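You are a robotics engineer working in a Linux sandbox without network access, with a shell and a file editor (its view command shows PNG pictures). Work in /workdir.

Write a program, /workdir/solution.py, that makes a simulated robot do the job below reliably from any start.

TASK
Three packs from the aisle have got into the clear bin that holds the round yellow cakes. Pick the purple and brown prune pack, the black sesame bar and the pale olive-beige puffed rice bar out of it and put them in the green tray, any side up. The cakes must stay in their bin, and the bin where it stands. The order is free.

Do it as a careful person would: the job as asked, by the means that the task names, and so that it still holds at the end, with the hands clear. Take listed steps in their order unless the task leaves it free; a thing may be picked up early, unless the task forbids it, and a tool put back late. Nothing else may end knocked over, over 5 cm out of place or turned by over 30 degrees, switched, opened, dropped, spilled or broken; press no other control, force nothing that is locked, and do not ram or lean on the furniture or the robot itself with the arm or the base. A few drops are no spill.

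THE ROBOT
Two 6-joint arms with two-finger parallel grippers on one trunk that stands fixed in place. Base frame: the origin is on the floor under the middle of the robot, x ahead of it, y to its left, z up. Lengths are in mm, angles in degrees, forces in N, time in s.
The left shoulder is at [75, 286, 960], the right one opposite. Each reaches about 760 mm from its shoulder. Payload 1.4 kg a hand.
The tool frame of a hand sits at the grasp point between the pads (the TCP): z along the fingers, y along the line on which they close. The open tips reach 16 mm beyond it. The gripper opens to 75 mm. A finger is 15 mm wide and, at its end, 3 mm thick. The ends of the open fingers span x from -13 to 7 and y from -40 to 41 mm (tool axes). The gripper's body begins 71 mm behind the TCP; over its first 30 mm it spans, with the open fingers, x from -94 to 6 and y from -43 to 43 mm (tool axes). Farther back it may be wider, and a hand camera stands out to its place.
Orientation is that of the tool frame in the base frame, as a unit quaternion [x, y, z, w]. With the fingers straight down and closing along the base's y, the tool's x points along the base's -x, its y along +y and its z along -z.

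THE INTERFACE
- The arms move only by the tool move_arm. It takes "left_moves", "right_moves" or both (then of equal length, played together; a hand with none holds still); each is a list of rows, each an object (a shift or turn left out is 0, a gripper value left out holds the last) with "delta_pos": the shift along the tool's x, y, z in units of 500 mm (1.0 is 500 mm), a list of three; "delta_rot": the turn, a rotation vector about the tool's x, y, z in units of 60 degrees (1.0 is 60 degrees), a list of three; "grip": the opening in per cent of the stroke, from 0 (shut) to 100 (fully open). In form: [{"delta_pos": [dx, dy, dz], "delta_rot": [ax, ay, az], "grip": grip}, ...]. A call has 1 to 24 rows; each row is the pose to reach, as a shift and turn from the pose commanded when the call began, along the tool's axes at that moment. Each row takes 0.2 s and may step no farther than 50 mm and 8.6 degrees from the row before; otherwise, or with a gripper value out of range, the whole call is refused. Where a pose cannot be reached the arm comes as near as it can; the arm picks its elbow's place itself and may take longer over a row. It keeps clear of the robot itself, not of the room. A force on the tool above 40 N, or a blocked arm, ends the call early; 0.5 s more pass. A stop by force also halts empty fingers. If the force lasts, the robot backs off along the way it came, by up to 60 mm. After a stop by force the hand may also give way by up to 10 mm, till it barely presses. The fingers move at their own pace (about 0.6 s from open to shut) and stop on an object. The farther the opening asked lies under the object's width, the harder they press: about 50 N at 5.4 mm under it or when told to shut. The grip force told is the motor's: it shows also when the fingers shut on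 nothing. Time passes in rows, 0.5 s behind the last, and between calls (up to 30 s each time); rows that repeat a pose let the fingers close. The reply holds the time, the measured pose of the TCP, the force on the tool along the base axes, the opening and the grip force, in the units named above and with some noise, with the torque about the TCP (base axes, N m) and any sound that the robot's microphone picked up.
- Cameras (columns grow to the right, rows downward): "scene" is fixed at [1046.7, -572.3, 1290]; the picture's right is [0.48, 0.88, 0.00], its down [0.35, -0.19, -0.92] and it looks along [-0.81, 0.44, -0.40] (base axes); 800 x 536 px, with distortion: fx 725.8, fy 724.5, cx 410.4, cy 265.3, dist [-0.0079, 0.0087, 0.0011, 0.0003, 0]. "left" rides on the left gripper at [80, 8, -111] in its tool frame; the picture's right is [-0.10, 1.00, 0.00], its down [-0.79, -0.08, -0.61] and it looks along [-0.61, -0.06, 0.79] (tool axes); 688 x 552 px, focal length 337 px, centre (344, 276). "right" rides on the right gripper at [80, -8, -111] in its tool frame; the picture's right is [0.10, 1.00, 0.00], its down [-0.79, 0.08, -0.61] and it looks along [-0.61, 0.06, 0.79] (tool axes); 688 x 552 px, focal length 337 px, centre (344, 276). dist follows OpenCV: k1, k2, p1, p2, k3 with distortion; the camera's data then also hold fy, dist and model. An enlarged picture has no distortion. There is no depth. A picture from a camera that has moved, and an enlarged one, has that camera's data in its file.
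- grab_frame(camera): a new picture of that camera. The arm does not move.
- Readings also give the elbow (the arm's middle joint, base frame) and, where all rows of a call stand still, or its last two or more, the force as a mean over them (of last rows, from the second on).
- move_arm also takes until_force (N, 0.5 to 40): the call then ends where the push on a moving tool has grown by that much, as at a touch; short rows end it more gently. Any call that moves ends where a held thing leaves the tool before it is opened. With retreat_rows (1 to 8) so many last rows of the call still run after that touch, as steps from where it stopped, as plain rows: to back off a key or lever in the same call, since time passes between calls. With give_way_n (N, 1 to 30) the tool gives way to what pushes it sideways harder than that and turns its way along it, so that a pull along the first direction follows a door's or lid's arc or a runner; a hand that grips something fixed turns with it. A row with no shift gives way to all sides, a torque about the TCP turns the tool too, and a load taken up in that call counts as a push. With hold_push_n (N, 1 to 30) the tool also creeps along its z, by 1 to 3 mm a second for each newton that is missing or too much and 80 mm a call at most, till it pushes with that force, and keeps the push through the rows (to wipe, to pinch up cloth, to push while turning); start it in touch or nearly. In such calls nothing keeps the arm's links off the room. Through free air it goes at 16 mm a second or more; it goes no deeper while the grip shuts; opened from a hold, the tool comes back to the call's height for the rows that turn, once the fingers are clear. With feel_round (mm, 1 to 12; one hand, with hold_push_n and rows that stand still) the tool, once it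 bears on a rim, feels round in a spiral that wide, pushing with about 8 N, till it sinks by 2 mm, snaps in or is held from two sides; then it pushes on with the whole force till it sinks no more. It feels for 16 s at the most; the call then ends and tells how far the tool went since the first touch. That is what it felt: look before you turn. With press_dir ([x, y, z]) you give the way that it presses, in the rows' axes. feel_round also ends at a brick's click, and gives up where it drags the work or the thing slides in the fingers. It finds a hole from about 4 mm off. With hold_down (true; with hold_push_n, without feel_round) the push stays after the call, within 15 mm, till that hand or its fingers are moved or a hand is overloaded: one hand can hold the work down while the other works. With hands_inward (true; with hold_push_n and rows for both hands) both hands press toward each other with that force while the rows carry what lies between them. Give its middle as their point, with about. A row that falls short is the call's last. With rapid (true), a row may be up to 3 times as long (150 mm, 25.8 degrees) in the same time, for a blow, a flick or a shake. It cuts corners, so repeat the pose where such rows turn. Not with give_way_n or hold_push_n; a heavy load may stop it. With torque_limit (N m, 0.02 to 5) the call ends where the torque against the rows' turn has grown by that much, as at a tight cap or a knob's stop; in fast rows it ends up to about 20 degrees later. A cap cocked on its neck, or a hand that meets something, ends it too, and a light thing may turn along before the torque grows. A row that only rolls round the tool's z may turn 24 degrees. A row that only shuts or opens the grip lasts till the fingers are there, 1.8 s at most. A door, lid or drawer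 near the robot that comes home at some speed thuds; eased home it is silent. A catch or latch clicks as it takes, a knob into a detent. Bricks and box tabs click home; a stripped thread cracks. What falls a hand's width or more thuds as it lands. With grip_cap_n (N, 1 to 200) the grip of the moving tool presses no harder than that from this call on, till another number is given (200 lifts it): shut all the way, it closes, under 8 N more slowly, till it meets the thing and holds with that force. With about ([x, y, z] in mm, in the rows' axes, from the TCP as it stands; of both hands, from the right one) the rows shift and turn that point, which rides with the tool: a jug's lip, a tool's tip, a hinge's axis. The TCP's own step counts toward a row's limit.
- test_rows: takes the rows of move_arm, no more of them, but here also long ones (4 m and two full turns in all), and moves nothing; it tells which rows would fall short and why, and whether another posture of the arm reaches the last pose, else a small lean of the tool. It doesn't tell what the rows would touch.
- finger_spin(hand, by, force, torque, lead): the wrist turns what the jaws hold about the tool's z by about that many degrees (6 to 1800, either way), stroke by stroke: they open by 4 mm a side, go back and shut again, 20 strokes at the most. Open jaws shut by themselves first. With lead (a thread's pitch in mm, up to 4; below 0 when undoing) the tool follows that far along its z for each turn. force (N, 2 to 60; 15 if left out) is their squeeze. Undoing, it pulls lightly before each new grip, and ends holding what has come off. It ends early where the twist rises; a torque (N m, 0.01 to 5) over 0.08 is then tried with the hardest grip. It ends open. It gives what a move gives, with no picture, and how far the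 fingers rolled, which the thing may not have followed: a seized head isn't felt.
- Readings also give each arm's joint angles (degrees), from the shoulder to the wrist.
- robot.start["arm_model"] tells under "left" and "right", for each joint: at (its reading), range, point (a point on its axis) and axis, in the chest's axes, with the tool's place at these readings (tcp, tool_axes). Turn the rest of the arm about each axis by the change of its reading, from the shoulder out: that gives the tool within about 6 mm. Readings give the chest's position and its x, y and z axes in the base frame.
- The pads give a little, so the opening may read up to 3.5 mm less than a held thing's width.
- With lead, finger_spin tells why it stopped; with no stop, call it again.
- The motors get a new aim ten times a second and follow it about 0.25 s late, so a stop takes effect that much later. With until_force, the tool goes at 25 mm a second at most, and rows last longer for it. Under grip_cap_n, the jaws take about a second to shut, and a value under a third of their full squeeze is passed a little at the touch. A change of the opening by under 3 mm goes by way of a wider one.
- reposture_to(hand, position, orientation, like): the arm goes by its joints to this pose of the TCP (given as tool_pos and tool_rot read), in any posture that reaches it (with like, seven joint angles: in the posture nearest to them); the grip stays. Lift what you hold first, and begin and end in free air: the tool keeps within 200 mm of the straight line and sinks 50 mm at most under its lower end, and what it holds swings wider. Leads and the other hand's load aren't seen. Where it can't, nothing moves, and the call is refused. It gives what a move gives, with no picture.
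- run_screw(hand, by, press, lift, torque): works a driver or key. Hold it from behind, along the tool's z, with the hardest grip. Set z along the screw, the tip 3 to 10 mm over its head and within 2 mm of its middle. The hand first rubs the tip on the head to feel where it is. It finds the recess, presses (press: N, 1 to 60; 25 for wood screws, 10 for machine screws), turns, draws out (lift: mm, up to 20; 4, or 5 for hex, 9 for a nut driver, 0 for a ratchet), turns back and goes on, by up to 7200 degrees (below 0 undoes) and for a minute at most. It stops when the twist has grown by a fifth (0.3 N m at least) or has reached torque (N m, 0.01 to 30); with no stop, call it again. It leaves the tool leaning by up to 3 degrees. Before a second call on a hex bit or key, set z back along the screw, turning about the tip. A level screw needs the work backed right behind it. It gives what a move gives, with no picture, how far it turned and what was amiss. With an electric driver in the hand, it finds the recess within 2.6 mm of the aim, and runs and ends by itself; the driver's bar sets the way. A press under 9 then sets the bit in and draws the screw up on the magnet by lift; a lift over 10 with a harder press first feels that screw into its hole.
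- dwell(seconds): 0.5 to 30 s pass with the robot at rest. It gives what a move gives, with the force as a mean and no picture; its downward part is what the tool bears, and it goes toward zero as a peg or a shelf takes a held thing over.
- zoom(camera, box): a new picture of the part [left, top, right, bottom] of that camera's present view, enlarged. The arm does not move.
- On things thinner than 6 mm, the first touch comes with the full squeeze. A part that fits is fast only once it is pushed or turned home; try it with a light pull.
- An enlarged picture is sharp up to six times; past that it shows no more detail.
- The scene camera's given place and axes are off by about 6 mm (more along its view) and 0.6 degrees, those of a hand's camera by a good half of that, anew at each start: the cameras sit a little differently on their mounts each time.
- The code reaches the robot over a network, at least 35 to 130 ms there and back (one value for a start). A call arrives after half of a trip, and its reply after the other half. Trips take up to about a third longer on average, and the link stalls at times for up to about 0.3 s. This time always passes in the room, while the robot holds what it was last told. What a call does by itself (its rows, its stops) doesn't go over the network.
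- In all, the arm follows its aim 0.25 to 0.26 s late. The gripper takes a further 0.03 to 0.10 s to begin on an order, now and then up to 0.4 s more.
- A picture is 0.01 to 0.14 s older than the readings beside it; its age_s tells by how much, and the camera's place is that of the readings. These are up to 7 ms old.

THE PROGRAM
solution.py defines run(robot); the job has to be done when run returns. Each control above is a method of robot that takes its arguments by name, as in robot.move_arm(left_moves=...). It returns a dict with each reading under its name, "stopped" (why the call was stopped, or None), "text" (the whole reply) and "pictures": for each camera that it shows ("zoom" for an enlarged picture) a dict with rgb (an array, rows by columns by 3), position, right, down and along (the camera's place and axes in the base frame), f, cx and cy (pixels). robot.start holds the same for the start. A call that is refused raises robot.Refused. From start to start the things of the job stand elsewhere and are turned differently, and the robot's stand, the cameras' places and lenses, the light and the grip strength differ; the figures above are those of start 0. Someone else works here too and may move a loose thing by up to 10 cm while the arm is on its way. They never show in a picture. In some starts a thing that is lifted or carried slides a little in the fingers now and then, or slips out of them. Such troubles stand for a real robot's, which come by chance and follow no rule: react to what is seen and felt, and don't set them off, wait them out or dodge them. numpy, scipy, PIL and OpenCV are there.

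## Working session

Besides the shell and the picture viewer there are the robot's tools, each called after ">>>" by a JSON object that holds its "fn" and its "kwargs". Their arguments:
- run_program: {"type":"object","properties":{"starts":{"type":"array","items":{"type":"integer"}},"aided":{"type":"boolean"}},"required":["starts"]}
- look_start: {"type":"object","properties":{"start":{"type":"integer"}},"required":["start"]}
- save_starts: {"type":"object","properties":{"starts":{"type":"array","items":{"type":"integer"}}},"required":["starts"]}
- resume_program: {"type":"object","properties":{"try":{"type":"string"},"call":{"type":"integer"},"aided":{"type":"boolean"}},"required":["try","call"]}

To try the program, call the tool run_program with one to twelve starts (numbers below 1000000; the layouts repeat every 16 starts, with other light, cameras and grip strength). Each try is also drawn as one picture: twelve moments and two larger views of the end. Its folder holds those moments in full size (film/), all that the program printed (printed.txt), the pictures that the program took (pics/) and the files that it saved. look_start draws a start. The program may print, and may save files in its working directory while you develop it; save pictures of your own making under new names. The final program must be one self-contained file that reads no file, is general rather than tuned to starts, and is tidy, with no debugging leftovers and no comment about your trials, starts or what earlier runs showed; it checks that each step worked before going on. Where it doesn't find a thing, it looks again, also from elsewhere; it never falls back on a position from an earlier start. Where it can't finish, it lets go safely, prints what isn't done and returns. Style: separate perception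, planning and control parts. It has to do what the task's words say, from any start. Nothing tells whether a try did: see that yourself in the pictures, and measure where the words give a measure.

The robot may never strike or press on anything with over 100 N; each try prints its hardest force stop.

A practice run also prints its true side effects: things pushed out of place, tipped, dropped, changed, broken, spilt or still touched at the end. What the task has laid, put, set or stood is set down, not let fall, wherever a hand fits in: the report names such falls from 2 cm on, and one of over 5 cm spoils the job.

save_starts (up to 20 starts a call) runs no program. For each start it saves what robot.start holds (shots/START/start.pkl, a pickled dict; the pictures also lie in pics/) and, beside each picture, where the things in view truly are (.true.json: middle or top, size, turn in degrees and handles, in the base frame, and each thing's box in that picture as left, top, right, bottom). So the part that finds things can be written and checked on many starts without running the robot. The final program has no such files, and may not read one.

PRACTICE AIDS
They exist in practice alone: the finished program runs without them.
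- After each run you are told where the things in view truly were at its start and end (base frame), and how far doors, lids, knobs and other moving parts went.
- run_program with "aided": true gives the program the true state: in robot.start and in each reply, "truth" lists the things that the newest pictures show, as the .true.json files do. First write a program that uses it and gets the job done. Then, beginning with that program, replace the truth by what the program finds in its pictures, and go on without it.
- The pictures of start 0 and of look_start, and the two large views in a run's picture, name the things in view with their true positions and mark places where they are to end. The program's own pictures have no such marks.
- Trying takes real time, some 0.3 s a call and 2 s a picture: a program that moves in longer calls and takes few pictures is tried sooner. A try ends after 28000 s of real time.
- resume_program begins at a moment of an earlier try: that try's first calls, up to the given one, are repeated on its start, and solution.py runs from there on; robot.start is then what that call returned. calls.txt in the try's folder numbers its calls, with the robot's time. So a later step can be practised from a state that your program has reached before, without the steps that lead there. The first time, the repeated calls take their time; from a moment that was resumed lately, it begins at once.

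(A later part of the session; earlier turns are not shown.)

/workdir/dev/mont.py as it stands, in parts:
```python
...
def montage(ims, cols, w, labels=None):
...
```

```bash
cd /workdir && ls -la . src dev runs && cat src/a_head.py && cat src/c_kin.py
```

```text
.:
total 56
drwxr-xr-x  8 agent agent  4096 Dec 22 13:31 .
drwxr-xr-x 22 root  root   4096 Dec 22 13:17 ..
drwxr-xr-x  2 agent agent  4096 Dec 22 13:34 dev
drwxr-xr-x  2 agent agent  4096 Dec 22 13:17 pics
drwxr-xr-x 19 agent agent  4096 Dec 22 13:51 runs
drwxr-xr-x 18 agent agent  4096 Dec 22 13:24 shots
-rw-r--r--  1 agent agent 22630 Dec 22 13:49 solution.py
drwxr-xr-x  2 agent agent  4096 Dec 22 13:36 src
drwxr-xr-x  3 agent agent  4096 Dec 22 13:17 start0

dev:
total 36
drwxr-xr-x 2 agent agent 4096 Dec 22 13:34 .
drwxr-xr-x 8 agent agent 4096 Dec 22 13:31 ..
-rw-r--r-- 1 agent agent 5471 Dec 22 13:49 aided1.py
-rw-r--r-- 1 agent agent 1521 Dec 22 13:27 armx.py
-rw-r--r-- 1 agent agent 4078 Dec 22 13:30 ba.py
-rw-r--r-- 1 agent agent 1633 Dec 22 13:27 explore1.py
-rw-r--r-- 1 agent agent 1640 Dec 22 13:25 kin.py
-rw-r--r-- 1 agent agent  822 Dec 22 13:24 mont.py

runs:
total 76
drwxr-xr-x 19 agent agent 4096 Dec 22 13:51 .
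drwxr-xr-x  8 agent agent 4096 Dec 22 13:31 ..
drwxr-xr-x  4 agent agent 4096 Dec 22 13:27 002_start0
drwxr-xr-x  4 agent agent 4096 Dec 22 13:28 003_start0
drwxr-xr-x  4 agent agent 4096 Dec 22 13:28 003_start14
drwxr-xr-x  4 agent agent 4096 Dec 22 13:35 004_start1
drwxr-xr-x  4 agent agent 4096 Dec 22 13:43 005_start1
drwxr-xr-x  4 agent agent 4096 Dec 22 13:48 006_start2
drwxr-xr-x  4 agent agent 4096 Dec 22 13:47 006_start3
drwxr-xr-x  4 agent agent 4096 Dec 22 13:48 006_start4
drwxr-xr-x  4 agent agent 4096 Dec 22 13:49 006_start6
drwxr-xr-x  4 agent agent 4096 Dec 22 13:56 007_start10
drwxr-xr-x  4 agent agent 4096 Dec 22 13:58 007_start11
drwxr-xr-x  4 agent agent 4096 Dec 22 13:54 007_start12
drwxr-xr-x  4 agent agent 4096 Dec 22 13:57 007_start13
drwxr-xr-x  4 agent agent 4096 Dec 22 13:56 007_start5
drwxr-xr-x  4 agent agent 4096 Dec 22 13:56 007_start7
drwxr-xr-x  4 agent agent 4096 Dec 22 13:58 007_start8
drwxr-xr-x  4 agent agent 4096 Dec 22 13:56 007_start9

src:
total 32
drwxr-xr-x 2 agent agent 4096 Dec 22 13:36 .
drwxr-xr-x 8 agent agent 4096 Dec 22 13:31 ..
-rw-r--r-- 1 agent agent 3719 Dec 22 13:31 a_head.py
-rw-r--r-- 1 agent agent 4581 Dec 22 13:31 c_kin.py
-rw-r--r-- 1 agent agent 8859 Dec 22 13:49 d_plan.py
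"""Move the three stray packs out of the cake bin and set them down in the green tray.

Lengths are in mm and angles in degrees.  A pose is a 4 x 4 matrix in the base frame.
"""
from dataclasses import dataclass, field, replace

import cv2
import numpy as np
from scipy.spatial.transform import Rotation

# ======================================================================================
# The things of the job
# ======================================================================================

PRUNE, SESAME, RICE = "prune pack", "sesame bar", "puffed rice bar"
CAKE, TRAY, BIN = "cake", "tray", "bin"
PACKS = (RICE, SESAME, PRUNE)
SIZE = {PRUNE: (104, 56, 22), SESAME: (104, 52, 21), RICE: (104, 58, 28),
        CAKE: (96, 74, 30), TRAY: (210, 190, 30), BIN: (320, 220, 125)}
COUNTER_Z = 800.0
FLOOR_Z = COUNTER_Z + 3.5           # inside the bin and the tray
RIM_Z = COUNTER_Z + SIZE[BIN][2]
STROKE = 75.0                       # full opening of a gripper


# ======================================================================================
# Geometry
# ======================================================================================

def turn(vector):
    """Rotation matrices from rotation vectors in degrees."""
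    vector = np.asarray(vector, float)
    flat = Rotation.from_rotvec(vector.reshape(-1, 3), degrees=True).as_matrix()
    return flat.reshape(vector.shape + (3,))


def turn_vector(matrix):
    return Rotation.from_matrix(matrix).as_rotvec(degrees=True)


def about(axis, angle):
    """Rotation matrices about the axis "x", "y" or "z"."""
    return turn(np.multiply.outer(angle, np.eye(3)["xyz".index(axis)]))


def make_pose(axes, position):
    axes, position = np.asarray(axes, float), np.asarray(position, float)
    pose = np.zeros(np.broadcast_shapes(axes.shape[:-2], position.shape[:-1]) + (4, 4))
    pose[..., :3, :3], pose[..., :3, 3], pose[..., 3, 3] = axes, position, 1
    return pose


def shifted(pose, shift):
    return make_pose(pose[..., :3, :3], pose[..., :3, 3] + shift)


def apply(pose, points):
    """Points (n x 3) given in the frame of each pose, in the base frame."""
    return points @ np.swapaxes(pose[..., :3, :3], -1, -2) + pose[..., None, :3, 3]


def tool_axes(heading, lean=0.0):
    """Fingers down with the camera's side toward heading, and that side raised by lean."""
    return about("z", heading) @ about("x", 180.0) @ about("y", lean)


def grid(*values):
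    """Every combination of the values, one in each row."""
    return np.stack(np.meshgrid(*values, indexing="ij"), -1).reshape(-1, len(values)).astype(float)


@dataclass
class Thing:
    kind: str
    pose: np.ndarray        # of its middle, with x along its length
    score: float = 1.0      # how well the picture bore it out

    @property
    def xy(self):
        return self.pose[:2, 3]

    @property
    def yaw(self):
        return np.degrees(np.arctan2(self.pose[1, 0], self.pose[0, 0]))

    @property
    def half(self):
        return np.array(SIZE[self.kind]) / 2

    def local(self, points):
        return (points - self.pose[:3, 3]) @ self.pose[:3, :3]

    def outside_by(self, points):
        """Signed distance of points from the thing's outline, seen from above."""
        over = np.abs(self.local(points)[..., :2]) - self.half[:2]
        return np.linalg.norm(np.maximum(over, 0), axis=-1) + np.minimum(over.max(-1), 0)

    def corners(self):
        return apply(self.pose, grid([-1, 1], [-1, 1], [0]) * self.half)


@dataclass
class Layout:
    """Where the things are, as far as that is known."""
    packs: dict = field(default_factory=dict)
    cakes: list = field(default_factory=list)
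    tray: Thing = None
    bin: Thing = None


# ======================================================================================
# Planning
# ======================================================================================

class Kinematics:
    """Closed-form model of one arm: a turning base, three pitch joints and a two-axis wrist."""

    JOINTS = [0, 1, 3, 4, 5, 6]                     # the readings that belong to real joints
    UPRIGHT = np.array([0, 0, 0, 0, 90, 0.0])       # readings with the arm straight up
    ANGLE_MARGIN, STRETCH_MARGIN = 3.5, 7.0
    TILTS = np.arange(0, 61, 1.5)

    def __init__(self, start, hand):
        model = start["arm_model"][hand]
        chest = make_pose(np.transpose(start["chest axes"]), start["chest position"])
        points = apply(chest, np.vstack([np.array(model["point"])[self.JOINTS], model["tcp"]]))
        axes = np.array(model["axis"])[self.JOINTS] @ chest[:3, :3].T
        for joint, angle in enumerate(self.UPRIGHT - np.array(model["at"])[self.JOINTS]):
            swing = turn(axes[joint] * angle)
            points[joint:] = (points[joint:] - points[joint]) @ swing.T + points[joint]
            axes[joint:] = axes[joint:] @ swing.T
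        self.sign = np.sign(axes.sum(1))
        self.limits = np.array(model["range"])[self.JOINTS] + [self.ANGLE_MARGIN, -self.ANGLE_MARGIN]
        self.base = np.array([points[0, 0], points[0, 1], points[1, 2]])
        wrist = np.array([points[5, 0], points[5, 1], points[4, 2]])
        chain = np.array([self.base, points[1], points[2], points[3], wrist, points[6]])
        self.links = np.diff(chain, axis=0) * [1, 0, 1]

    def pose(self, joints):
        angles = (np.asarray(joints) - self.UPRIGHT) * self.sign
        axes = about("z", angles[..., 0])
        position = self.base + axes @ self.links[0]
        for joint in (1, 2, 3):
            axes = axes @ about("y", angles[..., joint])
            position = position + axes @ self.links[joint]
        axes = axes @ about("x", angles[..., 4]) @ about("z", angles[..., 5])
        return make_pose(axes, position + axes @ self.links[4])

    def joints(self, pose):
        """The elbow-up joint readings for poses, and whether each is comfortably in reach."""
        axes = pose[..., :3, :3]
        wrist = pose[..., :3, 3] - axes @ self.links[4] - self.base
        swing = np.arctan2(wrist[..., 1], wrist[..., 0])
        cos, sin = np.cos(swing)[..., None], np.sin(swing)[..., None]
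        outward = cos * axes[..., 0, :] + sin * axes[..., 1, :]
        sideways = cos * axes[..., 1, :] - sin * axes[..., 0, :]
        pitch = np.arctan2(outward[..., 2], axes[..., 2, 2]) % (2 * np.pi)
        wag = -np.arcsin(np.clip(sideways[..., 2], -1, 1))
        roll = np.arctan2(sideways[..., 0], sideways[..., 1])

        shoulder, upper, fore, last = self.links[:4, 2] + 1j * self.links[:4, 0]
        goal = (wrist[..., 2] + 1j * np.hypot(wrist[..., 0], wrist[..., 1])
                - shoulder - last * np.exp(1j * pitch))
        bend = (abs(goal) ** 2 - abs(upper) ** 2 - abs(fore) ** 2) / (2 * abs(upper * fore))
        elbow = np.arccos(np.clip(bend, -1, 1)) - np.angle(fore / upper)
        lift = np.angle(goal / (upper + fore * np.exp(1j * elbow)))

        angles = np.stack([swing, lift, elbow, pitch - lift - elbow, wag, roll], -1)
        joints = np.degrees(angles) * self.sign + self.UPRIGHT
        within = ((joints >= self.limits[:, 0]) & (joints <= self.limits[:, 1])).all(-1)
        return joints, within & (abs(goal) <= abs(upper) + abs(fore) - self.STRETCH_MARGIN)

    def bearing(self, xy):
        """Direction in which the arm reaches for a place."""
        away = np.asarray(xy)[..., :2] - self.base[:2]
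        return np.degrees(np.arctan2(away[..., 1], away[..., 0]))

    def ease(self, poses):
        """Point the fingers outward by the least tilt that brings each pose within reach.

        Returns the poses and their tilts; the tilt is infinite where none helps.
        """
        eased = np.array(poses).reshape(-1, 4, 4)
        tilts = np.full(len(eased), np.inf)
        hinge = about("z", self.bearing(eased[:, :2, 3])) @ [0, -1.0, 0]
        for tilt in self.TILTS:
            waiting = np.flatnonzero(np.isinf(tilts))
            if not len(waiting):
                break
            trial = eased[waiting]
            trial[:, :3, :3] = turn(hinge[waiting] * tilt) @ trial[:, :3, :3]
            good = self.joints(trial)[1]
            eased[waiting[good]], tilts[waiting[good]] = trial[good], tilt
        return eased.reshape(np.shape(poses)), tilts.reshape(np.shape(poses)[:-2])
```

```bash
cd /workdir && cat src/d_plan.py && cat dev/aided1.py && cat dev/mont.py
```

```text
TIP = 16.0                  # how far the fingertips reach beyond the TCP
CRUISE_Z = RIM_Z + 65       # TCP height at which a held pack clears the bins


def hand_points(opening):
    """Points on the fingers, the body and the camera of a hand, in its tool frame."""
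    points = []
    for z in np.arange(TIP, -61, -9.5):
        heel = np.interp(-z, [-TIP, 0, 20, 40, 56], [-10, -18, -30, -52, -94])
        thickness = np.interp(-z, [-TIP, 10, 60], [3, 8, 26])
        across = np.linspace(heel, 7, int((7 - heel) // 12) + 2)
        for side in (-1, 1):
            points.append(grid(across, side * (opening / 2 + np.array([0, thickness])), [z]))
    wide = max(opening / 2 + 26, 43)
    points.append(grid(np.linspace(-94, 6, 9), np.linspace(-wide, wide, 10), [-71]))
    points.append(grid([-94, -44, 6], [-43, 0, 43], [-86, -101, -130, -160]))
    points.append(grid([20, 35, 50, 70, 102], [-20, 0, 20], [-119]))
    points.append(grid([86], [-20, 0, 20], [-103, -135]))
    return np.vstack(points)


def pack_points(kind):
    """Points on a pillow-shaped pack, in its own frame."""
    unit = grid(np.linspace(-1, 1, 9), np.linspace(-1, 1, 5), [-1, 1])
    unit[:, 2] *= np.sqrt((1 - unit[:, 0] ** 6) * (1 - 0.8 * unit[:, 1] ** 4))
    return unit * np.array(SIZE[kind]) / 2


def clearance(points, things):
    """Least distance of each set of points from the things; bins and trays count as their walls."""
    least = np.full(points.shape[:-2], 200.0)
    for thing in things:
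        aside = thing.outside_by(points)
        if thing.kind in (BIN, TRAY):
            aside = np.abs(aside + 2) - 2
        above = thing.local(points)[..., 2] - thing.half[2]
        distance = (np.hypot(np.maximum(aside, 0), np.maximum(above, 0))
                    + np.minimum(np.maximum(aside, above), 0))
        least = np.minimum(least, distance.min(-1))
    return least


def shortfall(value, wanted):
    return np.maximum(wanted - value, 0)


@dataclass
class Grasp:
    pose: np.ndarray        # of the tool, in the frame of the pack
    opening: float
    cost: float


def plan_grasp(kinematics, pack, layout):
    """The roomiest grip across the pack's width that this arm can take, or None."""
    flip, lean, slide, roll = grid([0, 180], np.arange(-30, 36, 5), [-20, -10, 0, 10, 20], [-10, -5, 0, 5, 10]).T
    axes = about("x", roll) @ tool_axes(flip, lean)
    poses, tilt = kinematics.ease(pack.pose @ make_pose(axes, np.outer(slide, [1, 0, 0])))
    others = layout.cakes + [other for other in layout.packs.values() if other.kind != pack.kind]
    best = None
    for opening in (STROKE, SIZE[pack.kind][1] + 11):
        hand = hand_points(opening)
        tips = apply(poses, hand[hand[:, 2] == TIP])
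        rise = 2 - pack.half[2] - pack.local(tips)[..., 2].min(-1)
        along = poses[:, :3, 2]
        trial = shifted(poses, along * (rise / (along @ pack.pose[:3, 2]))[:, None])
        points = apply(trial, hand)
        skew = np.degrees(np.arcsin(np.abs(trial[:, :3, 1] @ pack.pose[:3, 2])))
        to_walls, to_rim = clearance(points, [layout.bin]), clearance(points, [layout.tray])
        to_others = clearance(points, others)
        cost = (0.4 * np.abs(lean - 20) + 0.3 * np.abs(slide) + 0.3 * skew + 0.04 * skew ** 2
                + 0.3 * (STROKE - opening) + 0.04 * shortfall(to_walls, 28) ** 2
                + 0.3 * shortfall(to_rim, 7) ** 2 + 0.2 * shortfall(to_others, 7) ** 2)
        cost[np.isinf(tilt) | (skew > 16) | (to_walls < 4) | (to_rim < 0) | (to_others < -6)] = np.inf
        index = cost.argmin()
        if cost[index] < (best.cost if best else np.inf):
            best = Grasp(np.linalg.inv(pack.pose) @ trial[index], opening, cost[index])
    return best


@dataclass
class Spots:
    """The ways in which one arm could set one pack down."""
    kind: str
    xy: np.ndarray
    yaw: np.ndarray
    tool: np.ndarray
    cost: np.ndarray

    def only(self, index):
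        return Spots(self.kind, self.xy[index], self.yaw[index], self.tool[index], self.cost[index])


RELEASE_OPENING = 50.0      # a pinched pack keeps a waist, so this lets it go
MAX_TILT = 33.0             # of a pack as it is set down


def plan_spots(kinematics, kind, grip, layout):
    """Free places in the tray for a pack that is held with the tool at grip."""
    tray, (length, width, _) = layout.tray, SIZE[kind]
    u, v, twist = grid(np.arange(-64, 65, 8), np.arange(-56, 57, 8), np.arange(0, 360, 15)).T
    packs = tray.pose @ make_pose(about("z", twist), np.c_[u, v, 0 * u])
    outline = np.vstack([grid([-1, 1], [-1, 1], [0]) * [length / 2, width / 2, 0],
                         grid([-10, 10], [-31, 31], [0])])
    inset = -tray.outside_by(apply(packs, outline)).max(-1) - 4
    packs, inset = packs[inset > 3], inset[inset > 3]

    tools, tilt = kinematics.ease(packs @ grip)
    packs, inset, tools, tilt = (a[tilt <= MAX_TILT] for a in (packs, inset, tools, tilt))
    hand = hand_points(RELEASE_OPENING)
    load = np.vstack([hand, apply(np.linalg.inv(grip), pack_points(kind))])
    tools[:, 2, 3] += FLOOR_Z + 2 - apply(tools, load)[..., 2].min(-1)

    others = [other for other in layout.packs.values() if other.kind != kind]
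    points = apply(tools, hand)
    to_walls = clearance(points, [layout.bin])
    to_others = clearance(points, others + [tray])
    cost = (0.015 * tilt ** 2 + 0.15 * shortfall(inset, 12) ** 2
            + 0.04 * shortfall(to_walls, 30) ** 2 + 0.1 * shortfall(to_others, 8) ** 2)
    spots = Spots(kind, packs[:, :2, 3], np.degrees(np.arctan2(packs[:, 1, 0], packs[:, 0, 0])), tools, cost)
    for other in others:
        lying = Spots(other.kind, other.xy[None], np.array([other.yaw]), None, None)
        spots.cost = spots.cost + crowding(lying, spots)[0]
    return spots.only((to_walls > 12) & (to_others > 0) & np.isfinite(spots.cost))


def rectangle_gaps(first, first_half, second, second_half):
    """Gap between each rectangle of the first spots and each of the second; below 0 they overlap."""
    apart = (second.xy[None] - first.xy[:, None]) @ [1, 1j]
    a, b = np.exp(-1j * np.radians(first.yaw))[:, None], np.exp(-1j * np.radians(second.yaw))[None]
    cos, sin = np.abs((a / b).real), np.abs((a / b).imag)
    gaps = []
    for local, own, other in ((apart * a, first_half, second_half), (apart * b, second_half, first_half)):
        gaps.append(np.abs(local.real) - own[0] - other[0] * cos - other[1] * sin)
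        gaps.append(np.abs(local.imag) - own[1] - other[0] * sin - other[1] * cos)
    return np.max(gaps, axis=0)


def crowding(earlier, later):
    """Cost of setting a pack down, fingers and all, on each later spot beside each earlier one."""
    lying, laid = np.array(SIZE[earlier.kind]) / 2, np.array(SIZE[later.kind]) / 2
    gap = np.minimum(rectangle_gaps(earlier, lying, later, laid),
                     rectangle_gaps(earlier, lying, later, [14, 30]))
    return np.where(gap > 2, 0.15 * shortfall(gap, 12) ** 2, np.inf)


def arrange(wishes):
    """The spot for the first of up to three packs that leaves the best room for the rest, or None."""
    if not all(len(spots.cost) for spots in wishes):
        return None
    first, rest = wishes[0], wishes[1:]
    beside = [crowding(first, spots) + spots.cost for spots in rest]
    total = first.cost + sum(costs.min(1) for costs in beside)
    if len(rest) == 2:
        between, best = crowding(*rest), np.inf
        for index in total.argsort():
            if total[index] >= best:
                break
            second, third = (np.flatnonzero(costs[index] < best) for costs in beside)
            pairs = between[np.ix_(second, third)] + beside[0][index, second, None] + beside[1][index, third]
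            total[index] = first.cost[index] + pairs.min()
            best = min(best, total[index])
    return (first.only(total.argmin()), total.min()) if np.isfinite(total.min()) else None


def straight_path(start, goal, step):
    """Poses along the straight line, close enough together for one row each."""
    shift, swing = goal[:3, 3] - start[:3, 3], turn_vector(goal[:3, :3] @ start[:3, :3].T)
    count = int(max(np.linalg.norm(shift) / step, np.linalg.norm(swing) / 8)) + 1
    share = np.arange(1, count + 1)[:, None] / count
    return make_pose(turn(share * swing) @ start[:3, :3], start[:3, 3] + share * shift)


def cruise_path(kinematics, start, goal):
    """Poses from one place above the bins to another, turning the wrist the way it can go."""
    first, last = kinematics.joints(start)[0], kinematics.joints(goal)[0]
    shift = goal[:3, 3] - start[:3, 3]
    count = int(max(np.linalg.norm(shift) / 38, np.abs(last - first).max() / 6)) + 1
    share = np.arange(1, count + 1)[:, None] / count
    poses = kinematics.pose(first + share * (last - first))
    poses[:, :3, 3] = start[:3, 3] + share * shift
    return kinematics.ease(poses)[0]


import pickle,sys
sys.stdout=sys.stderr=open('out.txt','w',1)
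LOG=[]
class Arm:
    def __init__(s,robot,hand):
        s.robot,s.hand=robot,hand;s.kin=Kinematics(robot.start,hand);s.read(robot.start);s.cmd=s.pose.copy()
    def read(s,r):
        s.r=r;h=s.hand
        s.pose=make_pose(Rotation.from_quat(r[h+'_tool_rot']).as_matrix(),r[h+'_tool_pos']);s.opening=r[h+'_opening']
    def follow(s,path,opening=None,tag='',**kw):
        path=np.concatenate([straight_path(x,y,45) for x,y in zip([s.cmd,*path],path)])
        for i in range(0,len(path),20):
            part=path[i:i+20];rel=np.linalg.inv(s.cmd)@part
            rows=[{'delta_pos':(T[:3,3]/500).tolist(),'delta_rot':(turn_vector(T[:3,:3])/60).tolist()} for T in rel]
            if opening is not None:
                for r in rows:r['grip']=100*opening/STROKE
            r=s.robot.move_arm(**{s.hand+'_moves':rows},**kw);s.read(r);s.cmd=part[-1]
            extra=[l for l in r['text'].split('\n') if not l.startswith(('left','right','chest','t:'))]
            print(f"{r['t']:.1f}",s.hand[0],tag,s.pose[:3,3],'err',s.pose[:3,3]-s.cmd[:3,3],'f',r[s.hand+'_ft_force'],'op',s.opening,r[s.hand+'_grip_force'],r['stopped'] or '',extra or '')
            if r['stopped']: s.cmd=s.pose.copy();return False
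        return True
    def line(s,goal,step=20,**kw): return s.follow(s.kin.ease(straight_path(s.cmd,goal,step))[0],**kw)
    def cruise(s,goal,**kw): return s.follow(cruise_path(s.kin,s.cmd,s.kin.ease(goal)[0]),**kw)
    def corrected(s,goal):
        return make_pose(s.cmd[:3,:3]@s.pose[:3,:3].T@goal[:3,:3],goal[:3,3]+s.cmd[:3,3]-s.pose[:3,3])
def thing(o):
    k={'egg cake pack':CAKE,'returns tray':TRAY,'egg yolk cake bin':BIN}.get(o['name'],o['name'])
    if 'corners' in o:
        c=np.array(o['corners']);u=c[1]-c[0]+c[2]-c[3];v=c[2]-c[1]+c[3]-c[0];u=max(u,v,key=np.linalg.norm);o=dict(o,yaw=np.degrees(np.arctan2(u[1],u[0])))
    if k in SIZE: return Thing(k,make_pose(about('z',o.get('yaw',-90)+(90 if k==BIN else 0)),np.array(o['centre'])+([1.5,0,0] if k==BIN else 0)))
def run(robot):
    np.set_printoptions(precision=1,suppress=True,linewidth=200)
    L=Layout()
    def upd(truth):
        cakes=[]
        for o in truth:
            t=thing(o)
            if not t: continue
            old=L.packs.get(t.kind) if t.kind in PACKS else getattr(L,t.kind,None)
            if old and np.linalg.norm(old.pose[:3,3]-t.pose[:3,3])>3: print('   MOVED',t.kind,old.pose[:3,3],round(old.yaw),'->',o['centre'],round(t.yaw))
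            if t.kind in PACKS:L.packs[t.kind]=t
            elif t.kind==CAKE:cakes.append(t)
            else: setattr(L,t.kind,t)
        if len(cakes)>=len(L.cakes):L.cakes=cakes
    upd(robot.start['truth'])
    a=Arm(robot,'right');l=Arm(robot,'left')
    def shot(tag,arm=a,cam=None):
        cam=cam or arm.hand;r=robot.grab_frame(camera=cam);upd(r['truth'])
        p=dict(r['pictures'][cam]);p['rgb']=cv2.imencode('.png',p['rgb'])[1]
        LOG.append(dict(tag=tag,cam=cam,pic=p,truth=r['truth'],read={k:v for k,v in arm.r.items() if k not in('pictures','truth')}))
    def hover(T,h):
        return shifted(T,np.r_[-T[:2,2]*min(h,100)*0.8,h])
    l.cruise(make_pose(tool_axes(170,-12),[290,380,1010]));shot('park',l)
    a.cruise(make_pose(tool_axes(190,-12),[L.bin.xy[0]-120,L.bin.xy[1],1020]));shot('over')
    a.cruise(make_pose(tool_axes(110,20),[*(L.tray.xy*.5+L.bin.xy*.5-[40,40]),1040]));shot('over2')
    try:
      for n,k in enumerate(PACKS):
        for att in range(3):
            if L.tray.outside_by(L.packs[k].pose[:3,3])<-25:break
            for h in (160,160,75,30):
                g=plan_grasp(a.kin,L.packs[k],L)
                if not g: break
                T=L.packs[k].pose@g.pose
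                if h==160:
                    if np.linalg.norm(hover(T,h)[:3,3]-a.cmd[:3,3])<5: continue
                    a.cruise(hover(T,h),opening=g.opening,tag='hover '+k)
                else: a.line(a.corrected(hover(T,h)) if h<50 else hover(T,h),tag=f'down{h}')
                shot(f'{k[:3]}{h}')
            if not g: print('NO GRASP');break
            a.line(a.corrected(shifted(T,[0,0,-3])),step=8,tag='down')
            a.follow(a.cmd[None],opening=24 if k==RICE else 20,tag='close')
            shot(k[:3]+'closed')
            a.line(hover(T,170),tag='lift');shot(k[:3]+'lifted')
            if L.packs[k].pose[2,3]<900: continue
            r=None
            for m in (3,2,1):
                ks=PACKS[n:n+m];gs=[g]+[plan_grasp(a.kin,L.packs[x],L) for x in ks[1:]]
                r=r or arrange([plan_spots(a.kin,x,y.pose,L) for x,y in zip(ks,gs) if y])
            if not r:
                print('NO ROOM');r=arrange([plan_spots(a.kin,k,g.pose,replace(L,packs={}))])
            P=r[0].tool;print('   spot',r[0].xy,r[0].yaw,r[1])
            a.cruise(hover(P,160),tag='carry');shot(k[:3]+'carried')
            a.line(hover(P,40),tag='low');shot(k[:3]+'low')
            a.line(a.corrected(P),step=8,tag='set');shot(k[:3]+'set',cam='scene')
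            a.follow(a.cmd[None],opening=RELEASE_OPENING,tag='open')
            a.line(hover(P,165),tag='up');shot(k[:3]+'up')
      a.cruise(make_pose(tool_axes(190,-12),[L.bin.xy[0]-120,L.bin.xy[1]-40,1020]));shot('over')
      l.cruise(make_pose(tool_axes(160,-5),[*(L.tray.xy-[50,-20]),990]));shot('lend',l)
      robot.zoom(camera='scene',box=[0,0,40,30])
    finally:
        pickle.dump((LOG,{k:v for k,v in robot.start.items() if k!='pictures'}),open('log.pkl','wb'))
import cv2, numpy as np, sys
def montage(ims, cols, w, labels=None):
    out=[]
    h=max(int(i.shape[0]*w/i.shape[1]) for i in ims)
    for k,i in enumerate(ims):
        r=cv2.resize(i,(w,int(i.shape[0]*w/i.shape[1])),interpolation=cv2.INTER_AREA)
        c=np.zeros((h,w,3),np.uint8); c[:r.shape[0]]=r
        if labels: cv2.putText(c,str(labels[k]),(4,16),0,0.5,(0,0,0),3);cv2.putText(c,str(labels[k]),(4,16),0,0.5,(0,255,255),1)
        out.append(c)
    while len(out)%cols: out.append(np.zeros_like(out[0]))
    return np.vstack([np.hstack(out[i:i+cols]) for i in range(0,len(out),cols)])
if __name__=='__main__':
    o,cols,w=sys.argv[1],int(sys.argv[2]),int(sys.argv[3]); fs=sys.argv[4:]
    cv2.imwrite(o,montage([cv2.imread(f) for f in fs],cols,w,['/'.join(f.replace('/pics','').split('/')[-2:]) for f in fs]))
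```

```bash
cd /workdir && cat > dev/showlog.py <<'E'
import pickle,sys,cv2,numpy as np
sys.path.insert(0,'dev')
from mont import montage
LOG,st=pickle.load(open(sys.argv[1]+'/log.pkl','rb'))
a,b=int(sys.argv[2]),int(sys.argv[3]);cols=int(sys.argv[4]);w=int(sys.argv[5])
L=LOG[a:b]
cv2.imwrite('pics/m.jpg',montage([cv2.imdecode(e['pic']['rgb'],1)[...,::-1].copy() for e in L],cols,w,[f"{a+i} {e['tag']}" for i,e in enumerate(L)]))
E
python3 dev/showlog.py runs/007_start7 0 16 4 480; cat runs/007_start7/out.txt | head -60
```

```text
1.6 l  [ 290.5  380.3 1010.2] err [0.5 0.3 0.2] f [2.6, -1.0, 2.7] op 74.9 0.1  
3.5 r  [ 427.4 -158.1 1022. ] err [-3.1  1.9  2. ] f [-7.1, -1.1, -3.5] op 75.0 0.0  
6.8 r  [ 483.5  -58.1 1044.7] err [-1.2 -0.6  4.7] f [4.7, -0.1, 3.0] op 75.0 0.1  
9.1 r hover puffed rice bar [ 473.6 -144.1  983.5] err [ 1.2  1.8 -4.2] f [9.4, 1.2, 2.6] op 68.9 0.0  
11.5 r down75 [ 472.8 -140.7  908.8] err [ 2.  -1.7  6.1] f [1.6, -1.2, 1.7] op 68.9 0.0  
13.2 r down30 [ 469.  -126.1  857.6] err [ 3.2 -1.   6.1] f [-0.2, -0.2, 2.0] op 68.9 0.0  
14.9 r down [ 465.8 -117.8  825.5] err [ 3.2 -0.3  6.9] f [-2.9, -1.3, 0.7] op 68.9 0.0  
16.1 r close [ 465.9 -117.   825.3] err [3.3 0.5 6.7] f [0.6, -0.4, 1.5] op 22.9 4.4  
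19.2 r lift [ 471.6 -145.4  991.7] err [-0.8  0.5 -6. ] f [-1.1, 0.4, -1.1] op 24.0 1.5  
   MOVED puffed rice bar [ 463. -116.  820.] 92 -> [468.0, -141.0, 985.0] 92
   spot [543.7 117.9] 141.0 34.64920555093466
25.7 r carry [ 482.8   -2.  1001.4] err [-1.1 -1.3  5.1] f [-7.7, -7.4, -3.9] op 24.0 1.4  
29.1 r carry [493.6 111.  992.1] err [ 0.8 -1.2 -3.2] f [6.2, 9.1, 1.8] op 24.0 1.2  
   MOVED puffed rice bar [ 468. -141.  985.] 92 -> [494.0, 120.0, 988.0] 141
31.2 r low [519.4 116.5 881.5] err [-2.  -0.1  6.2] f [-1.8, 0.9, 1.9] op 24.0 1.0  
   MOVED puffed rice bar [494. 120. 988.] 141 -> [518.0, 126.0, 877.0] 141
33.3 r set [540.4 120.  829.9] err [-2.   0.4  0.7] f [2.1, 3.0, 1.7] op 24.0 1.2  
   MOVED puffed rice bar [518. 126. 877.] 141 -> [540.0, 128.0, 826.0] 141
34.4 r open [541.3 119.9 831.8] err [-1.1  0.3  2.6] f [2.7, 3.9, 0.3] op 49.9 0.1  
36.8 r up [493.7 111.9 992.3] err [ 0.9 -0.3 -8. ] f [7.2, 10.8, 1.6] op 49.9 0.0  
   MOVED puffed rice bar [540. 128. 826.] 141 -> [549.0, 134.0, 818.0] 142
41.8 r hover sesame bar [543.4 -46.8 984.9] err [ 1.4  1.8 -4.9] f [8.9, 3.7, 3.5] op 74.7 0.0  
45.5 r hover sesame bar [ 567.8 -136.2  988. ] err [-1.2  0.8  4. ] f [-10.1, -0.3, -4.0] op 74.7 0.0  
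48.1 r down75 [ 569.  -131.1  904.3] err [ 0.  -1.   5.3] f [4.0, -0.3, 1.0] op 74.7 0.0  
50.0 r down30 [ 570.4 -118.2  854.6] err [ 1.4 -1.3  6. ] f [-14.0, -1.8, -1.3] op 74.7 0.1  
51.7 r down [ 570.1 -109.3  823. ] err [ 2.5 -1.   8. ] f [4.0, -0.4, 1.2] op 74.7 0.1  
53.4 r close [ 569.3 -108.9  821.8] err [ 1.7 -0.6  6.8] f [0.4, -0.8, 1.2] op 20.4 0.0  
56.0 r lift [ 568.4 -135.3  985.4] err [-0.6  1.7 -8.6] f [-1.4, 0.5, -2.5] op 20.4 0.1  
   MOVED sesame bar [ 569. -107.  816.] 90 -> [566.0, -106.0, 815.0] 93
57.8 r hover sesame bar [ 567.2 -135.5  988.6] err [-0.4  1.4  3.6] f [-2.0, 1.2, 0.5] op 75.0 0.0  
60.0 r down75 [ 567.5 -131.1  907.1] err [ 0.3 -1.   7.1] f [-9.1, -1.2, -1.3] op 75.0 0.1  
61.7 r down30 [ 568.1 -116.3  856.2] err [1.7 0.5 8.4] f [8.0, 0.5, 2.1] op 75.0 0.1  
63.4 r down [ 566.7 -112.   822.8] err [ 2.3 -1.9  9.2] f [2.3, -0.4, 1.6] op 75.0 0.1  
65.4 r close [ 567.3 -112.3  821.6] err [ 2.9 -2.2  8. ] f [-5.1, -0.3, 1.6] op 19.5 5.3  
68.3 r lift [ 567.  -136.6  987. ] err [-0.6  0.3 -8. ] f [11.6, 1.6, 2.5] op 20.3 0.8  
   MOVED sesame bar [ 564. -106.  814.] 98 -> [564.0, -128.0, 980.0] 100
   spot [491.9  80.3] -23.999999999999993 0.9684119927645078
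73.8 r carry [501.7  -0.5 980.9] err [-1.1 -1.3 -9. ] f [10.3, 8.3, 3.1] op 20.3 0.4  
77.0 r carry [460.4  88.4 970.3] err [ -0.3  -1.9 -16.4] f [1.1, 0.0, -1.7] op 20.3 0.7  
   MOVED sesame bar [ 564. -128.  980.] 100 -> [463.0, 96.0, 962.0] 161
79.3 r low [475.1  85.4 869.2] err [-2.3  0.2  2.5] f [-8.6, -10.6, -2.0] op 20.3 0.8  
   MOVED sesame bar [463.  96. 962.] 161 -> [476.0, 93.0, 861.0] 162
81.3 r set [489.4  82.5 824. ] err [-1.6  0.9 -0.2] f [-4.4, -5.2, 1.2] op 20.3 0.1  
   MOVED sesame bar [476.  93. 861.] 162 -> [491.0, 90.0, 815.0] 162
82.4 r open [489.8  82.9 824.5] err [-1.2  1.3  0.3] f [-1.1, 0.3, 0.5] op 50.2 0.0  
84.9 r up [462.1  89.5 982.6] err [ 1.4 -0.8 -9.1] f [8.6, 12.7, 2.8] op 50.4 0.0  
89.1 r hover prune pack [ 554.1 -183.3  992.9] err [-1.  -0.1  4.4] f [-10.7, -5.7, -3.3] op 74.8 0.1  
91.4 r down75 [ 557.5 -188.3  911.6] err [0.3 0.8 8.1] f [4.3, 2.1, 2.3] op 74.8 0.0  
93.0 r down30 [ 560.9 -198.5  859.2] err [0.2 2.  8.7] f [4.3, 1.1, 1.7] op 74.8 0.0  
94.8 r down [ 563.2 -205.7  826.1] err [-0.1  3.1  9.3] f [-9.6, -3.4, 1.5] op 74.8 0.1  
97.2 r close [ 565.9 -206.8  822.4] err [2.6 2.  5.6] f [-5.2, -1.1, 2.4] op 20.5 0.1  
   MOVED prune pack [ 565. -211.  815.] -90 -> [568.0, -211.0, 814.0] -92
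99.9 r lift [ 554.5 -183.9  989.1] err [-0.6 -0.7 -9.4] f [6.9, 1.6, -0.1] op 20.5 0.4  
   MOVED prune pack [ 568. -211.  814.] -92 -> [558.0, -189.0, 981.0] 89
NO ROOM
   spot [493.7  90.5] -23.999999999999993 0.0
104.3 r carry [464.3  89.5 993.9] err [ 0.  -3.3  3.9] f [0.8, 0.8, 0.1] op 20.5 0.2  
   MOVED prune pack [ 558. -189.  981.] 89 -> [472.0, 95.0, 987.0] 154
106.4 r low [476.7  91.7 875.5] err [-2.6  0.1  5.5] f [-7.0, -7.6, -0.3] op 20.5 0.7  
   MOVED prune pack [472.  95. 987.] 154 -> [482.0, 98.0, 866.0] 155
```

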